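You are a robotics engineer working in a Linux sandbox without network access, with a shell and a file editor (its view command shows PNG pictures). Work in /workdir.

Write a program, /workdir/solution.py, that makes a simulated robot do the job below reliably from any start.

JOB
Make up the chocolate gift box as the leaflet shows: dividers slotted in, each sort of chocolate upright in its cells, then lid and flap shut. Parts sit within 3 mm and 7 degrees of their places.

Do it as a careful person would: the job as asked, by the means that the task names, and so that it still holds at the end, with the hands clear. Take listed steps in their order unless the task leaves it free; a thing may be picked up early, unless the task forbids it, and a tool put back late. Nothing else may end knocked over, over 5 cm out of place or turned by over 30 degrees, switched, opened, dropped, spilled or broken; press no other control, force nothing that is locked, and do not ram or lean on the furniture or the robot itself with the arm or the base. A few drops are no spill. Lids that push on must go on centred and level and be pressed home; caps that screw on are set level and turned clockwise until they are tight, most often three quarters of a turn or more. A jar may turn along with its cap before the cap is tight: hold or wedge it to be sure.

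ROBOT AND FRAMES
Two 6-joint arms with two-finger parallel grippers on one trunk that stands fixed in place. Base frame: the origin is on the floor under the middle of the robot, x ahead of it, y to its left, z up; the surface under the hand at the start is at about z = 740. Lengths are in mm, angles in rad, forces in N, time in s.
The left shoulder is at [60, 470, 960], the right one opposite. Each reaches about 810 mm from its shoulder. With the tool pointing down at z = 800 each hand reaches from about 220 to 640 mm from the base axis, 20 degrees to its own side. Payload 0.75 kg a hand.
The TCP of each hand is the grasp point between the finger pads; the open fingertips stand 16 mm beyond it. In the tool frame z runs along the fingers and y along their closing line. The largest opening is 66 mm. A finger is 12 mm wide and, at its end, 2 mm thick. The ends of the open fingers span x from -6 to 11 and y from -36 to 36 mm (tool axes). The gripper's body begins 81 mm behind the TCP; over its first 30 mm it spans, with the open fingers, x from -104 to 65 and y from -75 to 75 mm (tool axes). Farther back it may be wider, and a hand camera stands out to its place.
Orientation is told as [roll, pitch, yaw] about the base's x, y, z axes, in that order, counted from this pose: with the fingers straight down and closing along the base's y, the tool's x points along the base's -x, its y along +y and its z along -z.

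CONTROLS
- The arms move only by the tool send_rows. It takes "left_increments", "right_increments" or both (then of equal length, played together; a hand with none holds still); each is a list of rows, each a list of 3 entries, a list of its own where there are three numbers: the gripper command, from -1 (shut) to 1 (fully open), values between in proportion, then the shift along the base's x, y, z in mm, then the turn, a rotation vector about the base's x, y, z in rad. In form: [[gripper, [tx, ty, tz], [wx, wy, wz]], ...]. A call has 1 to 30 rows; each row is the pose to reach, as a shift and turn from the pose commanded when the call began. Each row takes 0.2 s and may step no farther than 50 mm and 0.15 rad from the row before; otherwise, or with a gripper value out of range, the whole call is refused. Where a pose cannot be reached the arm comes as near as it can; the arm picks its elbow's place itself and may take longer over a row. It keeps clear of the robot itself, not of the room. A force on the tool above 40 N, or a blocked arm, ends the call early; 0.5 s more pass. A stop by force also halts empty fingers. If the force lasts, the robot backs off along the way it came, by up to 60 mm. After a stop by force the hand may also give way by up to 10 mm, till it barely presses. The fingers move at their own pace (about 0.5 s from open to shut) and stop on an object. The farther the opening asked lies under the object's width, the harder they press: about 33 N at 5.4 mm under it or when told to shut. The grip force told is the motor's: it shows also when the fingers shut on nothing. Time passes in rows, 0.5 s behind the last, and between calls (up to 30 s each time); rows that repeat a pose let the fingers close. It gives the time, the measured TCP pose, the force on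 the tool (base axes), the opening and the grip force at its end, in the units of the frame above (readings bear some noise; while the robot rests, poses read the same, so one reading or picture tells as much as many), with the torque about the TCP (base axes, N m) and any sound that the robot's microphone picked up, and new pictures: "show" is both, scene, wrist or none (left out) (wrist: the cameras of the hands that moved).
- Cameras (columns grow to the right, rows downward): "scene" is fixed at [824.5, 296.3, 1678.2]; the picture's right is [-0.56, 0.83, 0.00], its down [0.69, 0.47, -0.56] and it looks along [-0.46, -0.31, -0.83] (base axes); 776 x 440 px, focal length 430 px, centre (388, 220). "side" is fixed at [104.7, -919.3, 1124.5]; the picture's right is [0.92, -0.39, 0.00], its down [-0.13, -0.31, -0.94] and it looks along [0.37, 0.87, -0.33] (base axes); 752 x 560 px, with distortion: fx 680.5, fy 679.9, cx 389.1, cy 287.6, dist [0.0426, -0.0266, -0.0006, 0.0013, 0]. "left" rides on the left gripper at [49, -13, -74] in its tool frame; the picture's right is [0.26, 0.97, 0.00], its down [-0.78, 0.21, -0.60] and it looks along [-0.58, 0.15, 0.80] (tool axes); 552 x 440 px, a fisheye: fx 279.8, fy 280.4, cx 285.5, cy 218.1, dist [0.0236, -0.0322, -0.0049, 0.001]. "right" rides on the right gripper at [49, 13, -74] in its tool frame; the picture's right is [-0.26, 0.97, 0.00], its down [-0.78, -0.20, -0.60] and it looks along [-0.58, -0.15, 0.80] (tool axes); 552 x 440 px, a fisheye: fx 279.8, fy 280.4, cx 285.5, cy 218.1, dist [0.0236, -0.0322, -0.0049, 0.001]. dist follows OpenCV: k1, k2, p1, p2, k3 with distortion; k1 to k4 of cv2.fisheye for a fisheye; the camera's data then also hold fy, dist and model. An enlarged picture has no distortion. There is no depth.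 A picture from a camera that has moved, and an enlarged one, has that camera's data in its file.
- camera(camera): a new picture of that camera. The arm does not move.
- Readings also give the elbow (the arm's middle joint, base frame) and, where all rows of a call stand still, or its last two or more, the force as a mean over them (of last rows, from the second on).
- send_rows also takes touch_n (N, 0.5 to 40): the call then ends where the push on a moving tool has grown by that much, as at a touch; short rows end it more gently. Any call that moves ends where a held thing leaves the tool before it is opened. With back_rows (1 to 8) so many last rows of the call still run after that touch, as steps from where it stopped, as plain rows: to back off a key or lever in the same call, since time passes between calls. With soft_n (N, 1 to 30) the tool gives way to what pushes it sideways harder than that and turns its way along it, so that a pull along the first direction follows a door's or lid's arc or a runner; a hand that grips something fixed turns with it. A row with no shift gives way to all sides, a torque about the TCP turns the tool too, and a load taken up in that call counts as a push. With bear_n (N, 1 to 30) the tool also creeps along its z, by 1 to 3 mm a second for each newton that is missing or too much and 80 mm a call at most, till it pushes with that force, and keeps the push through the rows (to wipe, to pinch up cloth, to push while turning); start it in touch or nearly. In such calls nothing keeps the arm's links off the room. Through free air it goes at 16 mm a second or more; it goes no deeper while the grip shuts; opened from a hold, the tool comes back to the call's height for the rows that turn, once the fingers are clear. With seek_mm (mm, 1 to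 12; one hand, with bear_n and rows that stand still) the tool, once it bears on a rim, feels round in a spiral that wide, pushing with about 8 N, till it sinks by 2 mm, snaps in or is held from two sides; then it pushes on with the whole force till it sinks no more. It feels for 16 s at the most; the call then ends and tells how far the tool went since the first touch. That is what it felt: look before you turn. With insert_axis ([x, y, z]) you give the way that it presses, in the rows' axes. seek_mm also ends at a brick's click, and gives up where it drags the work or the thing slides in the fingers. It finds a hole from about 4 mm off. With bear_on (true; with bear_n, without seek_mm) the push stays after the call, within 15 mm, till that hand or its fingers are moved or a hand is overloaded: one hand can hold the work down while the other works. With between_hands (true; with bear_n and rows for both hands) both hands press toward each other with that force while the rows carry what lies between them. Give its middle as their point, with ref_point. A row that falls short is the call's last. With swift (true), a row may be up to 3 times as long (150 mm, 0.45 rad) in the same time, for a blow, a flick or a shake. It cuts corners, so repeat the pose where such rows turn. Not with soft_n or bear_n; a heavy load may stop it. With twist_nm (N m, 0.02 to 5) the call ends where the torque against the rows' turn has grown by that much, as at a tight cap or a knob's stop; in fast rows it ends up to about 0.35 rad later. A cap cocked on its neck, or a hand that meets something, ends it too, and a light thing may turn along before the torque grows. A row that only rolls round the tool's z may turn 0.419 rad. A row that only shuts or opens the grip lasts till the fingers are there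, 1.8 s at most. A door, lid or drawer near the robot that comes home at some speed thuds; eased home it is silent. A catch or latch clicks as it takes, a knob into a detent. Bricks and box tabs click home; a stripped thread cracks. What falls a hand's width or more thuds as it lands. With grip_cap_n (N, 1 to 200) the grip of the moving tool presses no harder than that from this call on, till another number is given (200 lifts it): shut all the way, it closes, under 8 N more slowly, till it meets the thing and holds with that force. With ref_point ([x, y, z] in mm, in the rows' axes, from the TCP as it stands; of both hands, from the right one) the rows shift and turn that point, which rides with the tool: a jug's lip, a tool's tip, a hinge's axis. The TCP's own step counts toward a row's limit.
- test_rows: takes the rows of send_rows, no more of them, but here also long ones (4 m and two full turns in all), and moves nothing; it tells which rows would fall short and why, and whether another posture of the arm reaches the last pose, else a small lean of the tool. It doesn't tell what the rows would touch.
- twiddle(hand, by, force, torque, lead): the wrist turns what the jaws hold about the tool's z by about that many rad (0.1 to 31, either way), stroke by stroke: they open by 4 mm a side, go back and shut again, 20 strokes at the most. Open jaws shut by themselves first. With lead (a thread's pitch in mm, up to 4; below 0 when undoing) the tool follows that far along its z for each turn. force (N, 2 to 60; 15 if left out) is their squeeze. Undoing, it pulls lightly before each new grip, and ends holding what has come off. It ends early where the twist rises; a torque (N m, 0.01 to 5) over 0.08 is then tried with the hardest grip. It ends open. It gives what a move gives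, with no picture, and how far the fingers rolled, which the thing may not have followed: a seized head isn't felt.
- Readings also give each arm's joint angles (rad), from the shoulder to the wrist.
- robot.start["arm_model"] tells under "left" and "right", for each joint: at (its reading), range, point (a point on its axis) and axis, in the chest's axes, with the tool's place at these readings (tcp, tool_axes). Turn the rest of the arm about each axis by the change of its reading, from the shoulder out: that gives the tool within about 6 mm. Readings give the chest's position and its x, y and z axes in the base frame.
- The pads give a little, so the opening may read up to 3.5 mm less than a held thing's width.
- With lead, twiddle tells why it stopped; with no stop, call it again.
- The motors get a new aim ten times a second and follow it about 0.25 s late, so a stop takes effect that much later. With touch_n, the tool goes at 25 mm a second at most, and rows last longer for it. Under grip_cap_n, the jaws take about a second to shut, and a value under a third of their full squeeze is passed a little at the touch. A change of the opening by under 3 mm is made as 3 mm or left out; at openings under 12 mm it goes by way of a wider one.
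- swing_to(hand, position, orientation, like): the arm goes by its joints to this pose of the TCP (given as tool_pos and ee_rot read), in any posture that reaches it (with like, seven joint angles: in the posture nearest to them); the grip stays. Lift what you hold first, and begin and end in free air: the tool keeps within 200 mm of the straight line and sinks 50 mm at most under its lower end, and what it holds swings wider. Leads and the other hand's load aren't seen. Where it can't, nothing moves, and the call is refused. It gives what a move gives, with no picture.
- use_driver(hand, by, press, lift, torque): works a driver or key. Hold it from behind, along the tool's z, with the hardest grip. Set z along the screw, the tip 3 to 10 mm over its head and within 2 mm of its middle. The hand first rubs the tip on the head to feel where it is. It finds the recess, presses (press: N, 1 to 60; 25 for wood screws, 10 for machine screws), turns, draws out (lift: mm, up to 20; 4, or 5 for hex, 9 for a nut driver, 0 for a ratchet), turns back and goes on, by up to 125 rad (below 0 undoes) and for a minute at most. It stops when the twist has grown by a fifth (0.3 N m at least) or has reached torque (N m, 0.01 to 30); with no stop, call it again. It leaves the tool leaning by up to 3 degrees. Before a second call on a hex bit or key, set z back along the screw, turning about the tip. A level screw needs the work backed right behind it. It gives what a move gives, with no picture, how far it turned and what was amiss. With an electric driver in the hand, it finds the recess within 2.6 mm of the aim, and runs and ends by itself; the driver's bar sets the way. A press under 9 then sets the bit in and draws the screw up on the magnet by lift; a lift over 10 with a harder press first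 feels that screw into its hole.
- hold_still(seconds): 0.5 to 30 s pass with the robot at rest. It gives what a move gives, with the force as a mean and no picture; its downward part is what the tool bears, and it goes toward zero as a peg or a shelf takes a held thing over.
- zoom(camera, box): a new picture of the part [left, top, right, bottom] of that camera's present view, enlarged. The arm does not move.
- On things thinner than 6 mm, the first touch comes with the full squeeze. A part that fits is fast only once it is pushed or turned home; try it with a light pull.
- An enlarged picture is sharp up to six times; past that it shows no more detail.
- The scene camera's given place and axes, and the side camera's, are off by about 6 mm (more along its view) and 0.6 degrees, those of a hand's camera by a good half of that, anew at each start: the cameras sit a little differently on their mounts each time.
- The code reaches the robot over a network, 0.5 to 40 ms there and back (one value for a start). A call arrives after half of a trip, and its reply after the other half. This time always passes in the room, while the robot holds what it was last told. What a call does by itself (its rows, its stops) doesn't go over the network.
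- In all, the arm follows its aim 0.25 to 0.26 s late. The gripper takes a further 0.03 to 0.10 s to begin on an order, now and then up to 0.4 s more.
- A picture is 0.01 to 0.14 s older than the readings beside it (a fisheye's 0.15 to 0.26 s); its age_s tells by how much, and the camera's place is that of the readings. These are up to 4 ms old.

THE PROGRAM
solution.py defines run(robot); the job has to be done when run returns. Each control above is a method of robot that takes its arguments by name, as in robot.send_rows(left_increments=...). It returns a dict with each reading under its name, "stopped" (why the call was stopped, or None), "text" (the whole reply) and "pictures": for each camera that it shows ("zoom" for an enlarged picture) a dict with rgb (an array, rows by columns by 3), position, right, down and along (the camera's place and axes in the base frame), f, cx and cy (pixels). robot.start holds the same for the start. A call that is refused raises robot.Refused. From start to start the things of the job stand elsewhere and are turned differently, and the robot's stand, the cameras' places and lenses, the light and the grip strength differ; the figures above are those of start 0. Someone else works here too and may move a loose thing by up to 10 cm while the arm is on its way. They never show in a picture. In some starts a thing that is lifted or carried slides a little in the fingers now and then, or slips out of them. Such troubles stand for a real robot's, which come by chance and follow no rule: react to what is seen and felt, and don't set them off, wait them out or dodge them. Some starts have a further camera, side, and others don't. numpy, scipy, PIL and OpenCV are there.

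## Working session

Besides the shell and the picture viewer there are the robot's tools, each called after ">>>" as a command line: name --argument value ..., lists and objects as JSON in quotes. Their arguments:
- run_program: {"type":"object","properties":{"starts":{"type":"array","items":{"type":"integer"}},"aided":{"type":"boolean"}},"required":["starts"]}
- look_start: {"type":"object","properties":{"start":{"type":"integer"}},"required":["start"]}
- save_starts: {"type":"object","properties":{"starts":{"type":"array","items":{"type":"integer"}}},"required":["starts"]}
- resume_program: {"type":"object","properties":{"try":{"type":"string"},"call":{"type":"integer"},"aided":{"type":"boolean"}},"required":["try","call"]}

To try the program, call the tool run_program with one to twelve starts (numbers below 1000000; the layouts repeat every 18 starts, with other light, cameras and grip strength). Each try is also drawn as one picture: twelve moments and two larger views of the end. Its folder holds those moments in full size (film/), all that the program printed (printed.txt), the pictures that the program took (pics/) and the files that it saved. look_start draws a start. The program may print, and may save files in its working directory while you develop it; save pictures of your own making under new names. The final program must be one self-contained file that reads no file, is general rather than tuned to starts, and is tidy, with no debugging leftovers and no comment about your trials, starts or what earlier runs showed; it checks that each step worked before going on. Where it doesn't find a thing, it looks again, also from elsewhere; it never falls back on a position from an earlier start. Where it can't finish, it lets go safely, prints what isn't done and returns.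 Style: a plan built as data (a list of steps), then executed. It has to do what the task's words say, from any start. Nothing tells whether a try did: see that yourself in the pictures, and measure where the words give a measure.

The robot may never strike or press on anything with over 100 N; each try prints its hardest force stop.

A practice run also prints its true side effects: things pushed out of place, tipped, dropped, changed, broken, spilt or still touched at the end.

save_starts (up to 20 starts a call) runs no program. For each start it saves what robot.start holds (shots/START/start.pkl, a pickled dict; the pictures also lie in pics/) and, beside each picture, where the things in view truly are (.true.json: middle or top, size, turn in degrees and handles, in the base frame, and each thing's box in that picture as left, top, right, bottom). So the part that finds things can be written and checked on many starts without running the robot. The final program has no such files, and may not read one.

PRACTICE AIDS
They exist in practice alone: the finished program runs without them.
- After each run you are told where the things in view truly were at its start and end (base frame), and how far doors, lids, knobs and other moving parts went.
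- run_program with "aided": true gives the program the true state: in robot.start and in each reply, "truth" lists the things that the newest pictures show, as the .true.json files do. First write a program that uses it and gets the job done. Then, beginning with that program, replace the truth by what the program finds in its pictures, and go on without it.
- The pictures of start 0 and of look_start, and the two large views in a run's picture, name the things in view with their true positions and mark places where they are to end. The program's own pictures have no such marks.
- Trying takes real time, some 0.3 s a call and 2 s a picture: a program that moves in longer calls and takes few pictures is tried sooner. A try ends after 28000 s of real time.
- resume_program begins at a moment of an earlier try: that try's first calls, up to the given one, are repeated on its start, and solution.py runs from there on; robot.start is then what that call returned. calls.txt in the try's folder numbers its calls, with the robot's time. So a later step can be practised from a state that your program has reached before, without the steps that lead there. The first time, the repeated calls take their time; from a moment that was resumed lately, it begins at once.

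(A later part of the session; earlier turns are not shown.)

```bash
cd /workdir; cat src/c_view.py src/d_solids.py
```

```text
# ------------------------------------------------------------------ pictures and edge fitting

FINE_REACH = 3.5


class View:
    """An enlarged picture, with the best estimate of the camera's pose."""

    def __init__(self, picture, pose, tint):
        self.rgb = cv2.GaussianBlur(picture["rgb"].astype(np.float32), (0, 0), 0.7)
        self.focal, self.centre = picture["f"], np.array([picture["cx"], picture["cy"]])
        self.size = np.array(self.rgb.shape[1::-1])
        self.pose = pose
        self.hidden = np.zeros(self.rgb.shape[:2], np.float32)
        red, green, blue = np.moveaxis(self.rgb, -1, 0)
        self.tone = (blue - red) / (blue + red + 12)            # blue high, gold low
        self.gilt = (blue - 0.7 * green) / 100                  # the same, but true to edges beside dark parts
        self.colour = self.rgb / 128
        self.light = np.sqrt(self.rgb.mean(-1) / 255)
        logs = np.log(self.rgb + 4)
        self.chroma = logs[..., ::2] - logs[..., 1:2] - np.float32(tint)    # red and blue over green; table: zero
        self.yellow = -self.chroma[..., 1]
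        self.ruddy = self.chroma[..., 0] - 0.15 * self.yellow

    @cached_property
    def outlines(self):
        """For each colour of a chocolate, an image that rises or changes at its outline."""
        return {"cocoa": ramp(self.ruddy, 0.6, 0.15), "red": ramp(self.ruddy, 1.3, 0.5),
                "cream": np.dstack([self.light, self.chroma]), "orange": 2 * ramp(self.light, 0.8, 0.3)}

    def pixel(self, seen):
        """Pixels of points given in the camera's frame."""
        return seen[..., :2] / np.maximum(seen[..., 2:], 3.0) * self.focal + self.centre

    def spot(self, points):
        return self.pixel(carry(inv(self.pose), points))

    def ray(self, pixels):
        return np.concatenate([(pixels - self.centre) / self.focal, np.ones_like(pixels[..., :1])], -1)

    def ground(self, pixels, height):
        """Where the pixels' rays meet a level plane."""
        rays = self.ray(np.asarray(pixels, float)) @ self.pose[:3, :3].T
        return self.pose[:3, 3] + rays * (height - self.pose[2, 3]) / np.minimum(rays[..., 2:], -1e-3)

    def plan(self, height):
        """Where each pixel's ray meets a level plane."""
        return self.ground(np.stack(np.meshgrid(*map(np.arange, self.size)), -1), height)

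    def clear(self, pixels):
        inside = ((pixels > 3) & (pixels < self.size - 4)).all(-1)
        return inside & (sample(self.hidden, pixels) < 0.1)

    def hide(self, seen):
        """Marks the outline of these points, in the camera's frame, as covered."""
        if (seen[:, 2] > 3).any():
            outline = np.clip(self.pixel(seen), -2e4, 2e4).astype(np.int32)
            cv2.fillConvexPoly(self.hidden, cv2.convexHull(outline), 1.0)

    def without(self, shapes):
        """The same picture with more things, given by their corners, marked as covered."""
        view = copy(self)
        view.hidden = self.hidden.copy()
        for corners in shapes:
            view.hide(carry(inv(self.pose), corners))
        return view


def ramp(values, low, high):
    return np.clip((values - low) / (high - low), 0, 1)


def sample(image, pixels):
    if pixels.size == 0:
        return np.zeros(pixels.shape[:-1] + image.shape[2:], np.float32)
    grid = pixels.reshape(len(pixels), -1, 2).astype(np.float32)
    values = cv2.remap(image, grid, None, cv2.INTER_LINEAR, borderMode=cv2.BORDER_REPLICATE)
    return values.reshape(pixels.shape[:-1] + image.shape[2:])


def steepest(profiles, offsets, reach):
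    """Where each profile rises most (or changes most, if in colour), favouring the middle, and by how much."""
    rise, offsets = profiles[:, 4:] - profiles[:, :-4], offsets[2:-2]
    if rise.ndim == 3:
        rise = np.tanh(3 * norm(rise, axis=2)) / 3
    best = (rise * np.exp(-0.5 * (offsets / reach) ** 2))[:, 1:-1].argmax(1) + 1
    rows = np.arange(len(best))
    before, peak, after = rise[rows, best - 1], rise[rows, best], rise[rows, best + 1]
    fine = np.clip(0.5 * (before - after) / np.minimum(before - 2 * peak + after, -1e-6), -1, 1)
    return offsets[best] + 0.5 * fine, peak


@dataclass
class Edges:
    """Points on a model's edges, with the places where a picture shows them."""
    view: View
    points: np.ndarray
    pixels: np.ndarray
    normals: np.ndarray
    expected: int

    def misses(self, pose):
        """In pixels, or in units of 0.6 mm where those are larger."""
        seen = carry(pose, self.points)
        grain = np.maximum(0.6 * self.view.focal / seen[:, 2].clip(15), 1)
        return ((self.view.pixel(seen) - self.pixels) * self.normals).sum(1) / grain

    def agreeing(self, pose):
        return int((abs(self.misses(pose)) < 1.2).sum())


def outline(view, pose, corners, spacing=3.0):
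    """Points on the outline of a convex shape, their pixels and the outward normals there."""
    pixels = view.pixel(carry(pose, corners))
    hull = cv2.convexHull(pixels.astype(np.float32), returnPoints=False)[:, 0]
    ahead = np.roll(hull, -1)
    sides = pixels[ahead] - pixels[hull]
    run = np.r_[0, np.cumsum(norm(sides, axis=1))]
    side, share = np.divmod(np.interp(np.arange(0.5, run[-1], spacing), run, np.arange(len(run))), 1)
    side = side.astype(int)
    points = corners[hull[side]] + (corners[ahead[side]] - corners[hull[side]]) * share[:, None]
    return points, view.pixel(carry(pose, points)), unit(sides[side, ::-1] * [1, -1])


def find_edges(view, image, points, pixels, normals, reach, least):
    """Looks along each normal for the place where the image rises."""
    offsets = np.arange(-reach - 2, reach + 2.01, 0.5)
    profiles = sample(image, pixels[:, None] + normals[:, None] * offsets[:, None])
    offset, rise = steepest(profiles, offsets, reach)
    found = rise > least
    return Edges(view, points[found], (pixels + normals * offset[:, None])[found], normals[found], len(points))


def fit(place, find, spread, reaches):
    """Fits parameters so that models lie on their edges.

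    place(x) gives the models' poses in their cameras, and find(poses, reach) their edges; spread is
    how far each parameter may be off. Returns the parameters, their uncertainty and the edges.
    """
    spread = np.asarray(spread, float)
    x = np.zeros(len(spread))
    for reach in reaches:
        found = find(place(x * spread), reach)
        scale = max(0.5, reach / 8)

        def misses(x):
            return np.concatenate([edges.misses(pose) for edges, pose in zip(found, place(x * spread))]) / scale

        gaps = misses(x)
        slopes = np.stack([(misses(x + 1e-3 * way) - gaps) / 1e-3 for way in np.eye(len(x))], 1)
        step = np.zeros(len(x))
        for stage in (3, 2, 1, 1, 1, 1):
            weights = 0.3 / (1 + ((gaps + slopes @ step) / stage) ** 2)
            certainty = slopes.T @ (slopes * weights[:, None]) + np.eye(len(x))
            step = -np.linalg.solve(certainty, slopes.T @ (gaps * weights) + x)
        x += step
    return x * spread, np.sqrt(np.diag(inv(certainty))) * spread, found


def narrowing(reach):
    """Search reaches in pixels, from wide to fine."""
    reaches = [FINE_REACH, 3.0]
    while reaches[0] < reach:
        reaches.insert(0, min(reaches[0] * 1.7, reach))
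    return reaches[:1] + reaches


# ------------------------------------------------------------------ the box and its dividers

BLUE, PLAIN, GOLD = 1, 0, -1


@dataclass
class Solid:
    """Blocks (low and high corner), the tone of their faces along x, y and z, and points on edges."""
    blocks: np.ndarray
    tones: np.ndarray
    points: np.ndarray
    directions: np.ndarray

    def cast(self, pose, rays):
        """Distance along each camera ray, and the tone that it meets."""
        eye, rays = inv(pose)[:3, 3], rays @ pose[:3, :3]
        crossings = (self.blocks - eye)[None] / np.where(abs(rays) < 1e-9, 1e-9, rays)[:, None, None]
        entries = crossings.min(2)
        near, far = entries.max(2), crossings.max(2).min(2)
        near = np.where((far >= near) & (near > 0), near, np.inf)
        rows, block = np.arange(len(rays)), near.argmin(1)
        tone = self.tones[block, entries[rows, block].argmax(1)]
        return near[rows, block], np.where(np.isfinite(near[rows, block]), tone, PLAIN)


def solid(blocks, tones, outlines, spacing=4.0):
    points, directions = [], []
    for outline in outlines:
        for a, b in zip(np.array(outline, float), np.array(outline[1:], float)):
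            count = max(2, int(norm(b - a) / spacing))
            points += [a + (b - a) * (k + 1) / (count + 1) for k in range(count)]
            directions += [unit(b - a)] * count
    return Solid(np.array(blocks, float), np.array([np.broadcast_to(tone, 3) for tone in tones]),
                 np.array(points), np.array(directions))


def ring(x, y, wide, low, high):
    """The four blocks of a rectangular frame."""
    return [[[-x, -y, low], [x, wide - y, high]], [[-x, y - wide, low], [x, y, high]],
            [[-x, -y, low], [wide - x, y, high]], [[x - wide, -y, low], [x, y, high]]]


def loop(x, y, z):
    return [[x, y, z], [x, -y, z], [-x, -y, z], [-x, y, z], [x, y, z]]


# The box's frame: origin on the table, x along its length, y toward the hinge.
HALF_X, HALF_Y, RIM, WALL, LINER_TOP, FLOOR, PITCH = 87.0, 66.65, 34.6, 3.0, 25.8, 3.8, 40.8
BOX = solid(ring(HALF_X, HALF_Y, WALL, 0, RIM) + ring(HALF_X - WALL, HALF_Y - WALL, 3.2, 0, LINER_TOP)
            + [[[WALL - HALF_X, WALL - HALF_Y, 0], [HALF_X - WALL, HALF_Y - WALL, FLOOR]]],
            [BLUE] * 4 + [PLAIN] * 5,
            [loop(HALF_X, HALF_Y, RIM)[:4], loop(HALF_X, HALF_Y, 0), loop(HALF_X - WALL, HALF_Y - WALL, RIM),
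             loop(HALF_X - WALL, HALF_Y - WALL, LINER_TOP)]
            + [[[x, y, 0], [x, y, RIM]] for x, y, _ in loop(HALF_X, HALF_Y, 0)[:4]])
LID = solid(ring(HALF_X, HALF_Y, 9.0, 0, 3.4), [(PLAIN, PLAIN, BLUE)] * 4,
            [loop(x, y, z) for x, y in ((HALF_X, HALF_Y), (HALF_X - 9, HALF_Y - 9)) for z in (0, 3.4)], 8.0)
FLAP = solid([[[-86, -31, 0], [86, 0, 2.5]]], [BLUE],
             [[[-86, 0, z], [-86, -31, z], [86, -31, z], [86, 0, z]] for z in (0, 2.5)], 8.0)
LID_OPEN, FLAP_SHUT = 2.09, np.pi / 2


def lid_pose(angle):
    return nudge([0, HALF_Y, RIM + 0.4, -angle, 0, 0]) @ flat(0, -HALF_Y, 0)


def flap_pose(lid_angle, angle):
    return lid_pose(lid_angle) @ nudge([0, -HALF_Y, 1.5, angle, 0, 0])


def solid_edges(view, model, pose, reach, beside=()):
    """Finds a solid's visible edges between different tones; beside lists other (solid, pose) pairs.

    Within a short reach any change of colour counts: that is more exact, and gold looks pale at a glancing angle.
    """
    def cast(rays):
        distances, tones = np.transpose([other.cast(where, rays) for other, where in ((model, pose), *beside)],
                                        (1, 0, 2))
        return distances.min(0).clip(0, 1e4), tones[distances.argmin(0), np.arange(len(rays))]

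    seen = carry(pose, model.points)
    pixels = view.pixel(seen)
    normals = unit(view.pixel(carry(pose, model.points + 0.1 * model.directions)) - pixels)[:, ::-1] * [1, -1]
    keep = np.flatnonzero((seen[:, 2] > 15) & view.clear(pixels))
    keep = keep[cast(seen[keep])[0] > 1 - 0.4 / seen[keep, 2]]
    points, pixels, normals = model.points[keep], pixels[keep], normals[keep]
    jump, step = np.subtract(cast(view.ray(pixels + 1.2 * normals)), cast(view.ray(pixels - 1.2 * normals)))
    shown, image = step != 0, view.gilt if GOLD in model.tones else view.tone
    if reach <= FINE_REACH:
        shown, image = shown | (abs(jump) > 4) & (GOLD in model.tones), view.colour
    return find_edges(view, image, points[shown], pixels[shown],
                      (normals * np.where(step < 0, -1, 1)[:, None])[shown], reach, 0.09)


def divider_solid(half, notches, notches_up):
    """A divider, with its origin in the middle of its lower edge and x along it."""
    mouth, back = (DIVIDER_HIGH, 0.0) if notches_up else (0.0, DIVIDER_HIGH)
    middle = DIVIDER_HIGH / 2
    ends = [-half] + [x + side * 1.6 for x in notches for side in (-1, 1)] + [half]
    teeth = list(zip(ends[::2], ends[1::2]))
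    blocks = [np.sort([[a, -SKIN, z], [b, SKIN, middle]], 0)
              for a, b, z in [(-half, half, back)] + [(a, b, mouth) for a, b in teeth]]
    profile = [(x, z) for a, b in teeth for x, z in ((a, middle), (a, mouth), (b, mouth), (b, middle))]
    profile = [(-half, back)] + profile[1:-1] + [(half, back), (-half, back)]
    return solid(blocks, [(PLAIN, GOLD, PLAIN)] * len(blocks),
                 [[[x, y, z] for x, z in profile] for y in (-SKIN, SKIN)], 3.5)


DIVIDER_HIGH, SKIN = 22.0, 1.35         # height, and half the thickness
DIVIDER_HALF = {"long": 83.5, "short": 63.1}
DIVIDERS = {"long": divider_solid(DIVIDER_HALF["long"], (-PITCH, 0, PITCH), True),
            "short": divider_solid(DIVIDER_HALF["short"], (-PITCH / 2, PITCH / 2), False)}
SLOTS = ([("long", flat(0, y * PITCH, FLOOR)) for y in (0.5, -0.5)]
         + [("short", flat(x * PITCH, 0, FLOOR, np.pi / 2)) for x in (1, 0, -1)])
# The leaflet's pattern, seen from above with the hinge at the top.
PATTERN = [["foil", "star", "nut", "star"],
           ["nut", "foil", "foil", "nut"],
           ["star", "nut", "star", "foil"]]
CELLS = [(sort, np.array([(column - 1.5) * 41, (1 - row) * 41, FLOOR]))
         for row, sorts in enumerate(PATTERN) for column, sort in enumerate(sorts)]


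def all_edges(view, parts, reach, count=None):
    """Edges of the first so many (solid, pose) pairs, where the others don't cover them."""
    return [solid_edges(view, model, pose, reach, parts[:k] + parts[k + 1:])
            for k, (model, pose) in enumerate(parts[:count])]


def share_agreeing(found, poses):
    return sum(edges.agreeing(pose) for edges, pose in zip(found, poses)) / max(sum(e.expected for e in found), 40)


def box_guesses(view, around, within):
    """The likeliest poses of the open box, from the picture's blue parts."""
    blue = ((view.tone > 0.33) & (view.hidden == 0)).astype(np.uint8)
    scale = view.focal / max(view.pose[2, 3] - TABLE, 150)
    near = np.exp(-0.5 * (cv2.distanceTransform(1 - blue, cv2.DIST_L2, 3) / (7 * scale)) ** 2)
    likely = np.where(view.hidden > 0, 0.35, near).astype(np.float32)
    likely[[0, -1]] = likely[:, [0, -1]] = 0.25
    unlikely = cv2.GaussianBlur(blue.astype(np.float32), (0, 0), 3 * scale)
    rim = solid([], [], [loop(HALF_X - 2, HALF_Y - 2, RIM - 3)], 20).points
    flap = [[x, -16, 0] for x in range(-75, 76, 25)]
    painted = np.vstack([rim, carry(lid_pose(LID_OPEN), rim * [1, 1, 0]), carry(flap_pose(LID_OPEN, 0), flap)])
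    middle = np.array([[x, y, 0] for x in (-50, -17, 17, 50) for y in (-30, 0, 30)])
    bare = np.vstack([middle + 25 * UP, carry(lid_pose(LID_OPEN), middle),
                      solid([], [], [loop(HALF_X + 22, HALF_Y + 22, 15)[:4]], 45).points])
    steps = np.arange(-within, within + 1, 9.0)
    places = np.array([[around[0] + x, around[1] + y, TABLE] for x, y in product(steps, steps)])
    best = []
    for yaw in np.radians(np.arange(0, 360, 6)):
        score = sum(weight * sample(image, view.spot(places[:, None] + points @ about(2, yaw).T)).mean(1)
                    for weight, image, points in ((1, likely, painted), (-0.8, unlikely, bare)))
        best.append((score.max(), flat(*places[score.argmax()], yaw)))
    scores = np.array([score for score, _ in best])
    peaks = np.flatnonzero(scores >= ndimage.maximum_filter1d(scores, 7, mode="wrap"))
    return [best[k][1] for k in sorted(peaks, key=lambda k: -scores[k])[:3]]
```

```bash
cd /workdir; cat src/e_choc.py src/f_hand.py src/g_bench.py
```

```text
# ------------------------------------------------------------------ chocolates

HEIGHT = {"foil": 27.0, "star": 25.0, "nut": 24.0}
RADIUS, CUP_TOP = 13.5, 10.7
CIRCLE = np.stack([np.cos(np.arange(24) * np.pi / 12), np.sin(np.arange(24) * np.pi / 12)], 1)


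def lathed(*profile):
    return np.array([[*(radius * way), z] for radius, z in profile for way in CIRCLE])


# Each sort as convex pieces from the bottom up: (colour, corners).
CUP = ("cocoa", lathed((13.25, 0), (14.8, CUP_TOP)))
SHOULDERS = {"foil": (11.05, 25.15), "star": (11.95, 24.65), "nut": (RADIUS, 21.65)}     # the rims of the top faces
PIECES = {"foil": [CUP, ("red", lathed((RADIUS, CUP_TOP), (RADIUS, 19.9), SHOULDERS["foil"], (1, 26.9)))],
          "star": [CUP, ("cream", lathed((RADIUS, CUP_TOP), (RADIUS, 22.6), SHOULDERS["star"])),
                   ("star", lathed((4.5, 25.5)))],
          "nut": [CUP, ("cocoa", lathed((RADIUS, CUP_TOP), SHOULDERS["nut"], (3, 23.5))),
                  ("orange", lathed((3.9, 23.8), (2.9, 26), (1, 27)))]}
SOLE = lathed((10.5, 0))
POSTURES = ([np.eye(3), about(0, np.pi)]
            + [about(2, yaw) @ about(1, np.pi / 2) for yaw in np.radians(np.arange(0, 360, 22.5))])


@dataclass(eq=False)
class Chocolate:
    """The pose has its origin under the cup and z toward the top."""
    sort: str
    pose: np.ndarray

    @property
    def middle(self):
        return carry(self.pose, [0, 0, HEIGHT[self.sort] / 2])

    @property
    def axis(self):
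        return self.pose[:3, 2]

    def hull(self, margin=0.5):
        """Corners round it, in its own frame."""
        return lathed((RADIUS + margin, -margin), (RADIUS + margin, HEIGHT[self.sort] + margin))


def resting(sort, posture, place):
    """The pose of a chocolate that rests in this posture with its middle over a point of its support."""
    half = HEIGHT[sort] / 2
    return frame(posture, place + UP * (half if abs(posture[2, 2]) > 0.7 else RADIUS) - half * posture[:, 2])


def layers(sort, pose):
    """A chocolate's pieces from the back to the front, for a pose in the camera's frame."""
    height = inv(pose)[2, 3]
    cup, body, *garnish = PIECES[sort]
    if height > CUP_TOP + 8:
        return [cup, body] + garnish * int(height > 45 or sort == "nut")
    return garnish * (sort == "nut") + [body, cup] + [(sort + " sole", SOLE)] * int(height < -8)


def colour_evidence(view):
    """For each colour of a chocolate, how much each pixel speaks for it rather than for the background."""
    red, dark = ramp(view.ruddy, 0.85, 1.15), ramp(view.light, 0.62, 0.48)
    cocoa = ramp(view.ruddy + 0.1 * dark, 0.32, 0.46) * (1 - red)
    bright = ramp(view.light, 0.42, 0.55) * (1 - cocoa) * (1 - red)
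    cream = bright * ramp(view.yellow + 0.4 * ramp(view.light, 0.85, 1.05) ** 2, 0.13, 0.25) * ramp(view.yellow, 0.8, 0.55)
    orange = ramp(view.light, 0.38, 0.48) * ramp(view.yellow, 0.45, 0.62) * ramp(view.ruddy, 0.55, 0.42)
    maps = {"cocoa": 1.8 * cocoa + 0.8 * red - 0.8 - 1.5 * orange, "red": 2.2 * red + 0.8 * cocoa - 1 - 1.5 * orange,
            "cream": 0.9 * cream - 0.3 - 0.6 * np.maximum(cocoa, red), "orange": 5 * orange - 1, "star": 3 * cocoa - 0.5,
            "foil sole": 1.5 * np.maximum(cocoa, red) - 0.6, "star sole": np.maximum(cream, 1.3 * cocoa) - 0.4,
            "around": -np.maximum(cocoa, red)}
    maps["nut sole"] = maps["cocoa"]
    return {colour: (image * (view.hidden == 0)).astype(np.float32) for colour, image in maps.items()}


def painted(view, sort, pose, size, to_patch):
    """Masks of the colours that a chocolate shows in a patch of the picture."""
    labels, pieces = np.zeros((size, size), np.uint8), layers(sort, pose)
    for number, (_, corners) in enumerate(pieces, 1):
        pixels = 16 * to_patch(view.pixel(carry(pose, corners)))
        cv2.fillConvexPoly(labels, cv2.convexHull(pixels.astype(np.int32)), number, shift=4)
    inside = (labels > 0).astype(np.float32)
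    around = cv2.dilate(inside, np.ones((9, 9))) - cv2.dilate(inside, np.ones((3, 3)))
    return [("around", around)] + [(colour, inside * (labels == number)) for number, (colour, _) in enumerate(pieces, 1)]


def match_chocolate(view, evidence, guesses, within):
    """Slides each guess over the picture; returns (score, chocolate) pairs, the best first. A fair score is 0.5."""
    seen = carry(inv(view.pose), guesses[0].middle)
    way = unit(seen)
    across = unit(np.cross([0, 1, 0], way))
    axes = np.stack([across, np.cross(way, across)])
    pixel = view.pixel(seen)
    stretch = (view.pixel(seen + axes) - pixel)                     # pixels for each mm across the view
    steps = np.arange(-24 - within, 24.5 + within)
    grid = pixel + np.stack(np.meshgrid(steps, steps), -1) @ stretch
    patches = {colour: sample(image, grid) * view.clear(grid) for colour, image in evidence.items()}
    to_patch = lambda pixels: (pixels - pixel) @ inv(stretch) + 24
    matches = []
    for guess in guesses:
        masks = painted(view, guess.sort, inv(view.pose) @ guess.pose, 49, to_patch)
        scores = sum(cv2.matchTemplate(patches[colour], mask, cv2.TM_CCORR) for colour, mask in masks) / 600
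        shift = (np.array(np.unravel_index(scores.argmax(), scores.shape))[::-1] - within) @ axes @ view.pose[:3, :3].T
        sight = guess.middle + shift - view.pose[:3, 3]
        level = shift - sight * shift[2] / min(sight[2], -0.3 * norm(sight))
        matches.append((scores.max(), Chocolate(guess.sort, shifted(guess.pose, level))))
    return sorted(matches, key=lambda match: -match[0])


def inside_by(hull, pixels):
    return np.array([cv2.pointPolygonTest(hull, tuple(pixel), True) for pixel in pixels])


def chocolate_edges(view, sort, pose, reach, above=-1.0):
    """The outlines of a chocolate's pieces, where a picture shows them; from far off they are told by their colours."""
    spacing = max(1.5, 0.8 * view.focal / pose[2, 3])
    fine = reach <= 1.3 * spacing + 2
    pieces = [piece for piece in layers(sort, pose) if piece[0] in view.outlines]
    hulls = [cv2.convexHull(view.pixel(carry(pose, corners)).astype(np.float32)) for _, corners in pieces]
    found = []
    for k, (colour, corners) in enumerate(pieces):
        points, pixels, normals = outline(view, pose, corners, spacing)
        over = [inside_by(hull, pixels) > -1 for hull in hulls]
        shown = view.clear(pixels) & ~np.any(over[k + 1:], 0) & (points[:, 2] > above)
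        kinds = [(view.outlines[colour], shown)]
        if colour == "cocoa" and k:
            inner = shown & np.any(over[:k], 0)
            kinds = [(view.outlines[colour], shown & ~inner)] + [(view.colour, inner)] * (sort != "nut")
        found += [find_edges(view, view.colour if fine else image, points[where], pixels[where], normals[where], reach, 0.06)
                  for image, where in kinds]
    expected = sum(edges.expected for edges in found)
    if fine and inv(pose)[2, 3] > 50:
        points, pixels, normals = outline(view, pose, lathed(SHOULDERS[sort]), spacing)
        inner = view.clear(pixels) & (inside_by(hulls[1], pixels) > reach + 1)
        found.append(find_edges(view, view.colour, points[inner], pixels[inner], normals[inner], reach, 0.035))
        expected += len(found[-1].points)
    return Edges(view, *(np.vstack([getattr(edges, name) for edges in found])
                         for name in ("points", "pixels", "normals")), expected)


def fit_chocolate(view, guess, spread, axes=np.eye(3), above=-1.0):
    """Fits a chocolate's outlines. Spread: how far it may be off along and about the axes."""
    def moved(x):
        return frame(turn(axes @ x[3:]), guess.middle + axes @ x[:3]) @ shifted(guess.pose, -guess.middle)

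    scale = view.focal / norm(guess.middle - view.pose[:3, 3])
    x, _, found = fit(lambda x: [inv(view.pose) @ moved(x)],
                      lambda poses, reach: [chocolate_edges(view, guess.sort, poses[0], reach, above)],
                      spread, narrowing(max(2.5 * scale, 4)))
    return Chocolate(guess.sort, moved(x)), share_agreeing(found, [inv(view.pose) @ moved(x)])


def rest_guesses(places):
    return [Chocolate(sort, resting(sort, posture, place)) for place in places for sort in HEIGHT for posture in POSTURES]


def identify(view, places, within):
    """The chocolate that a close picture shows near one of these points of support, or None."""
    evidence = colour_evidence(view)
    matches = match_chocolate(view, evidence, rest_guesses(places), within)
    rivals = []
    for score, each in matches:
        if score > max(0.15, matches[0][0] - 0.45) and len(rivals) < 7 and not any(
                each.sort == rival.sort and each.axis @ rival.axis > 0.6 for rival in rivals):
            rivals.append(each)
    best, most = None, 1.9
    for each in rivals:
        each, share = fit_chocolate(view, each, [5, 5, 8, 0.06, 0.06, 0.3 if abs(each.axis[2]) < 0.7 else 0.01])
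        merit = match_chocolate(view, evidence, [each], 1)[0][0] + 2.5 * share
        if share > 0.45 and merit > most:
            best, most = each, merit
    return best


def chocolate_marks(view, evidence):
    """Points of the table near which a picture shows chocolate colours."""
    x, y = np.meshgrid(np.arange(180, 740, 3.0), np.arange(-600, 600, 3.0))
    points = np.stack([x, y, np.full_like(x, TABLE + 20)], -1)
    pixels, depth = view.spot(points), carry(inv(view.pose), points)[..., 2]
    brown = sample(np.maximum(evidence["cocoa"], evidence["red"]), pixels) > 0
    seen = view.clear(pixels) & (depth > 50) & (view.focal > 0.45 * depth) & (x > 200)
    strength = cv2.GaussianBlur(np.float32(brown & seen), (0, 0), 2.3)
    return points[(strength > 0.05) & (strength >= ndimage.maximum_filter(strength, 7))]


# ------------------------------------------------------------------ hands

TIP = 16.0
# A finger's cross sections: z, then its span along x, then its span outward from the opening.
FINGER = np.array([[TIP, -5, 5, 0, 1.7], [-4, -12.1, 8.7, 2, 11.3], [-22, -17, 15, 3.5, 20],
                   [-42, -23, 21, 5, 32], [-80, -23, 21, 5, 30]])
# The rest of the gripper as balls (centre, radius): rail, camera, rear block, housing.
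BODY = np.array([[x, y, -96, 16] for x in (-10, 10) for y in range(-62, 63, 31)]
                + [[58, -13, -86, 20], [58, 13, -86, 20], [35, 0, -105, 22], [-48, 0, -112, 22]]
                + [[x, y, z, 18] for x, z in ((-82, -112), (-108, -128), (-92, -145)) for y in (-9, 9)]
                + [[0, 0, z, 42] for z in (-140, -175, -210)], float)
BODY_BLOCKS = np.array([[[-24, -75, -115], [24, 75, -80]], [[20, -28, -115], [76, 28, -70]],
                        [[-126, -26, -160], [-30, 26, -95]], [[-42, -42, -260], [42, 42, -115]]], float)
CLEAR_VIEW = unit([-0.12, 0, 1])        # the middle of what the camera sees past the fingers


def finger_corners(side, opening, sections):
    return np.array([[x, side * (opening / 2 + y), z] for z, x0, x1, y0, y1 in sections
                     for x in (x0, x1) for y in (y0, y1)])


def block_corners(block):
    return np.array(list(product(*block.T)))


@lru_cache(64)
def finger_balls(opening):
    """The fingers as points on the outer edges of their ends, and as balls farther back."""
    balls = []
    for side, z in product((-1, 1), (*range(16, 1, -1), -1, -6, -13, -22, -36, -52)):
        x0, x1, y0, y1 = (np.interp(-z, -FINGER[:, 0], column) for column in FINGER.T[1:])
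        radius = (y1 - y0) / 2 * (z < 0)
        balls += [[x, side * (opening / 2 + y1 - radius), z, radius]
                  for x in np.linspace(x0 + 0.7 * radius, x1 - 0.7 * radius, 3 if z < 0 or z % 3 == 1 else 2)]
    return np.array(balls)


def balls_along(lines, radius, spacing):
    points = solid([], [], lines, spacing).points
    return np.c_[np.vstack([points, *lines]), np.full(len(points) + sum(map(len, lines)), radius)]


def camera_pose(picture):
    u, _, v = np.linalg.svd(np.stack([picture[axis] for axis in ("right", "down", "along")], 1))
    return frame(u @ v, picture["position"])


class Hand(Arm):
    """An arm with its gripper and camera."""

    def __init__(self, robot, name):
        super().__init__(robot, name)
        picture = robot.start["pictures"][name]
        self.lens = inv(self.read) @ camera_pose(picture)           # the camera in the tool
        self.fisheye = picture["f"], np.array([picture["cx"], picture["cy"]]), picture["rgb"].shape[1::-1]
        self.tint = np.zeros(2)                                     # the table's colour in this camera
        self.take(None)

    def take(self, thing, pose=None, balls=np.zeros((0, 4))):
        """Notes what the hand holds, its pose in the tool, and its shape as balls."""
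        self.held, self.hold, self.held_balls = thing, pose, balls

    def balls(self, opening=None):
        load = [] if self.held is None else [np.c_[carry(self.hold, self.held_balls[:, :3]), self.held_balls[:, 3]]]
        return np.vstack([finger_balls(self.width if opening is None else opening), BODY, *load])

    def shapes(self):
        """The gripper as convex pieces, in the tool's frame."""
        return ([finger_corners(side, self.width, FINGER[k:k + 2]) for side in (-1, 1) for k in range(len(FINGER) - 1)]
                + [block_corners(block) for block in BODY_BLOCKS])

    def look(self, points):
        """An enlarged picture that holds as much of these points as the camera sees."""
        seen = carry(inv(self.pose @ self.lens), points)
        window = np.clip(seen[:, :2] / np.maximum(seen[:, 2:], 1), [-1.05, -1.3], [1.05, 0.75])
        corners = np.array(list(product(*np.transpose([window.min(0) - 0.03, window.max(0) + 0.03]))))
        focal, centre, size = self.fisheye
        far = np.maximum(norm(corners, axis=1, keepdims=True), 1e-6)
        corners = (corners / far * np.arctan(far) * focal + centre).reshape(2, 2, 2)
        low, high = [corners[0, :, 0].max(), corners[:, 0, 1].max()], [corners[1, :, 0].min(), corners[:, 1, 1].min()]
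        half = np.maximum(np.subtract(high, low) / 2, 30)
        middle = np.clip(np.add(low, high) / 2, half, size - half)
        reply = self.robot.zoom(camera=self.name, box=np.r_[middle - half, middle + half].round().tolist())
        view = View(reply["pictures"]["zoom"], self.pose @ self.lens, self.tint)
        for shape in self.shapes()[:9]:
            view.hide(carry(inv(self.lens), shape))
        view.hidden = cv2.dilate(view.hidden, np.ones((5, 5), np.uint8))
        return view

    def find_lens(self):
        """Measures where the camera sits, from the outline of the open fingertips."""
        view = self.look(carry(self.pose, [[x, y, 10] for x in (-25, 25) for y in (-60, 60)]))

        def find(poses, reach):
            tips = [outline(view, poses[0], finger_corners(side, self.width, FINGER[:2])) for side in (-1, 1)]
            points, pixels, normals = map(np.vstack, zip(*tips))
            free = points[:, 2] > FINGER[1, 0] + 0.01
            return [find_edges(view, view.light, points[free], pixels[free], normals[free], reach, 0.06)]

        def place(x):
            return [inv(shifted(self.lens, x))]

        shift, _, found = fit(place, find, [5, 5, 5], [40, 30] + narrowing(25))
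        if share_agreeing(found, place(shift)) < 0.6:
            raise Trouble(f"the {self.name} fingertips don't stand out in the picture")
        self.lens = shifted(self.lens, shift)

    def find_tint(self, view):
        """Measures the table's colour: it is the bluest thing around, the box apart."""
        x, y, _ = np.moveaxis(view.plan(TABLE), -1, 0)
        around = (x > 220) & (x < 560) & (abs(y) < 400) & (view.hidden == 0) & (view.tone < 0.25) & (view.light > 0.55)
        bluest = around & (view.tone > np.percentile(view.tone[around], 70))
        self.tint = self.tint + np.median(view.chroma[bluest], 0)


# ------------------------------------------------------------------ what is known of the table

BOARD_TOP = TABLE + 15
PLINTH = np.array([[-200, -700, TABLE], [200, 700, 836]])       # the robot's own base
LEAFLET_FOOT = 540.0


@dataclass(eq=False)
class Divider:
    kind: str
    pose: np.ndarray

    def hull(self, margin=0.5):
        half = DIVIDER_HALF[self.kind]
        return block_corners(np.array([[-half, -SKIN, 0], [half, SKIN, DIVIDER_HIGH]]) + [[-margin], [margin]])


@dataclass
class Bench:
    box: np.ndarray = None
    lid: float = LID_OPEN
    flap: float = 0.0
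    seated: list = field(default_factory=list)          # numbers of the slots that hold a divider
    dividers: list = field(default_factory=list)        # those not in the box yet
    chocolates: list = field(default_factory=list)      # those not in their cells yet
    packed: dict = field(default_factory=dict)          # cell -> chocolate, posed in the box's frame
    boards: list = field(default_factory=list)          # tray and rack: (pose, half sizes)
    misses: list = field(default_factory=list)          # places where picking a chocolate failed

    def misses_near(self, point):
        return sum(norm((point - miss)[:2]) < 22 for miss in self.misses)

    def in_box(self, point):
        return (abs(carry(inv(self.box), point)[:2]) < [HALF_X, HALF_Y]).all()

    def parts(self):
        """The box with its dividers, then lid and flap, in the box's frame."""
        return ([(BOX, np.eye(4))] + [(DIVIDERS[SLOTS[k][0]], SLOTS[k][1]) for k in self.seated]
                + [(LID, lid_pose(self.lid)), (FLAP, flap_pose(self.lid, self.flap))])

    def placed_chocolates(self):
        """Each chocolate with its pose in the base frame."""
        return ([(each, each.pose) for each in self.chocolates]
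                + [(each, self.box @ each.pose) for each in self.packed.values()])

    def covers(self, box, eye, point):
        """The corners of those parts of the box, and of chocolates in it, that may hide a point from an eye."""
        shapes = []
        for model, pose in self.parts()[:-2]:
            ends = carry(inv(box @ pose), [eye, point])
            shapes += [carry(box @ pose, block_corners(block + [[-0.4], [0.4]])) for block in model.blocks
                       if not ((ends < block[0] - 8).all(0) | (ends > block[1] + 6).all(0)).any()]
        return shapes + [carry(box @ each.pose, each.hull()) for each in self.packed.values()
                         if norm(carry(box, each.middle) - eye) < norm(point - eye)
                         and norm(carry(box, each.middle) - point) > 15]

    def supports(self, point, doubt=0.0):
        """The heights of what may lie under a point that is known only so well: table, board or box."""
        tops = self.boards + [(shifted(self.box, FLOOR * UP), np.array([HALF_X, HALF_Y]))]
        outside = [(abs(carry(inv(pose), point)[:2]) - halves).max() for pose, halves in tops]
        return ([pose[2, 3] for (pose, _), far in zip(tops, outside) if far < doubt]
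                + [TABLE] * int(min(outside) >= -doubt))

    def lid_blocks(self, angle):
        return [(self.box @ lid_pose(angle), np.array([[-HALF_X, -HALF_Y, 0], [HALF_X, HALF_Y, 4]]), False),
                (self.box @ flap_pose(angle, self.flap), FLAP.blocks[0], False)]

    def obstacles(self, without=()):
        """Blocks and cylinders: (pose, low and high corner, whether round)."""
        found = [(np.eye(4), PLINTH, False)]
        found += [(pose, np.array([[-x, -y, -15], [x, y, 0]]), False) for pose, (x, y) in self.boards]
        found += [(pose, np.array([[-RADIUS, -RADIUS, 0], [RADIUS, RADIUS, HEIGHT[each.sort]]]), True)
                  for each, pose in self.placed_chocolates() if each not in without]
        dividers = [(each.kind, each.pose) for each in self.dividers if each not in without]
        if self.box is None:
            found.append((np.eye(4), np.array([[200, -300, TABLE], [700, 450, TABLE + 195]]), False))
        elif "box" not in without:
            dividers += [(SLOTS[k][0], self.box @ SLOTS[k][1]) for k in self.seated]
            found += [(self.box, block, False) for block in BOX.blocks if "walls" not in without]
            if "lid" not in without:
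                found += self.lid_blocks(self.lid)
        return found + [(pose, np.array([[-DIVIDER_HALF[kind], -SKIN, 0], [DIVIDER_HALF[kind], SKIN, DIVIDER_HIGH]]), False)
                        for kind, pose in dividers]


def distances(obstacles, points, horizon=70.0):
    """The signed distance from each point to the nearest obstacle, up to the horizon."""
    nearest = np.full(len(points), horizon)
    for pose, block, is_round in obstacles:
        corners = carry(pose, block_corners(block))
        near = np.flatnonzero(((points > corners.min(0) - horizon) & (points < corners.max(0) + horizon)).all(1))
        local, half = abs(carry(inv(pose), points[near]) - block.mean(0)), np.ptp(block, axis=0) / 2
        over = np.stack([norm(local[:, :2], axis=1), local[:, 2]], 1) - half[1:] if is_round else local - half
        nearest[near] = np.minimum(nearest[near], norm(np.maximum(over, 0), axis=1) + np.minimum(over.max(1), 0))
    return nearest


def clearance(obstacles, poses, balls, table=TABLE, foot=None):
    """For each tool pose, how far the balls stay from obstacles, table and leaflet."""
    centres = carry(poses, balls[:, :3])
    gaps = distances(obstacles, centres.reshape(-1, 3)).reshape(centres.shape[:2])
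    foot = np.maximum(LEAFLET_FOOT, poses[:, :1, 3] + 35 if foot is None else foot)
    leaflet = 0.87 * (foot + 0.55 * (centres[..., 2] - TABLE) - centres[..., 0])
    return (np.minimum(np.minimum(gaps, leaflet), centres[..., 2] - table) - balls[:, 3]).min(1)
```

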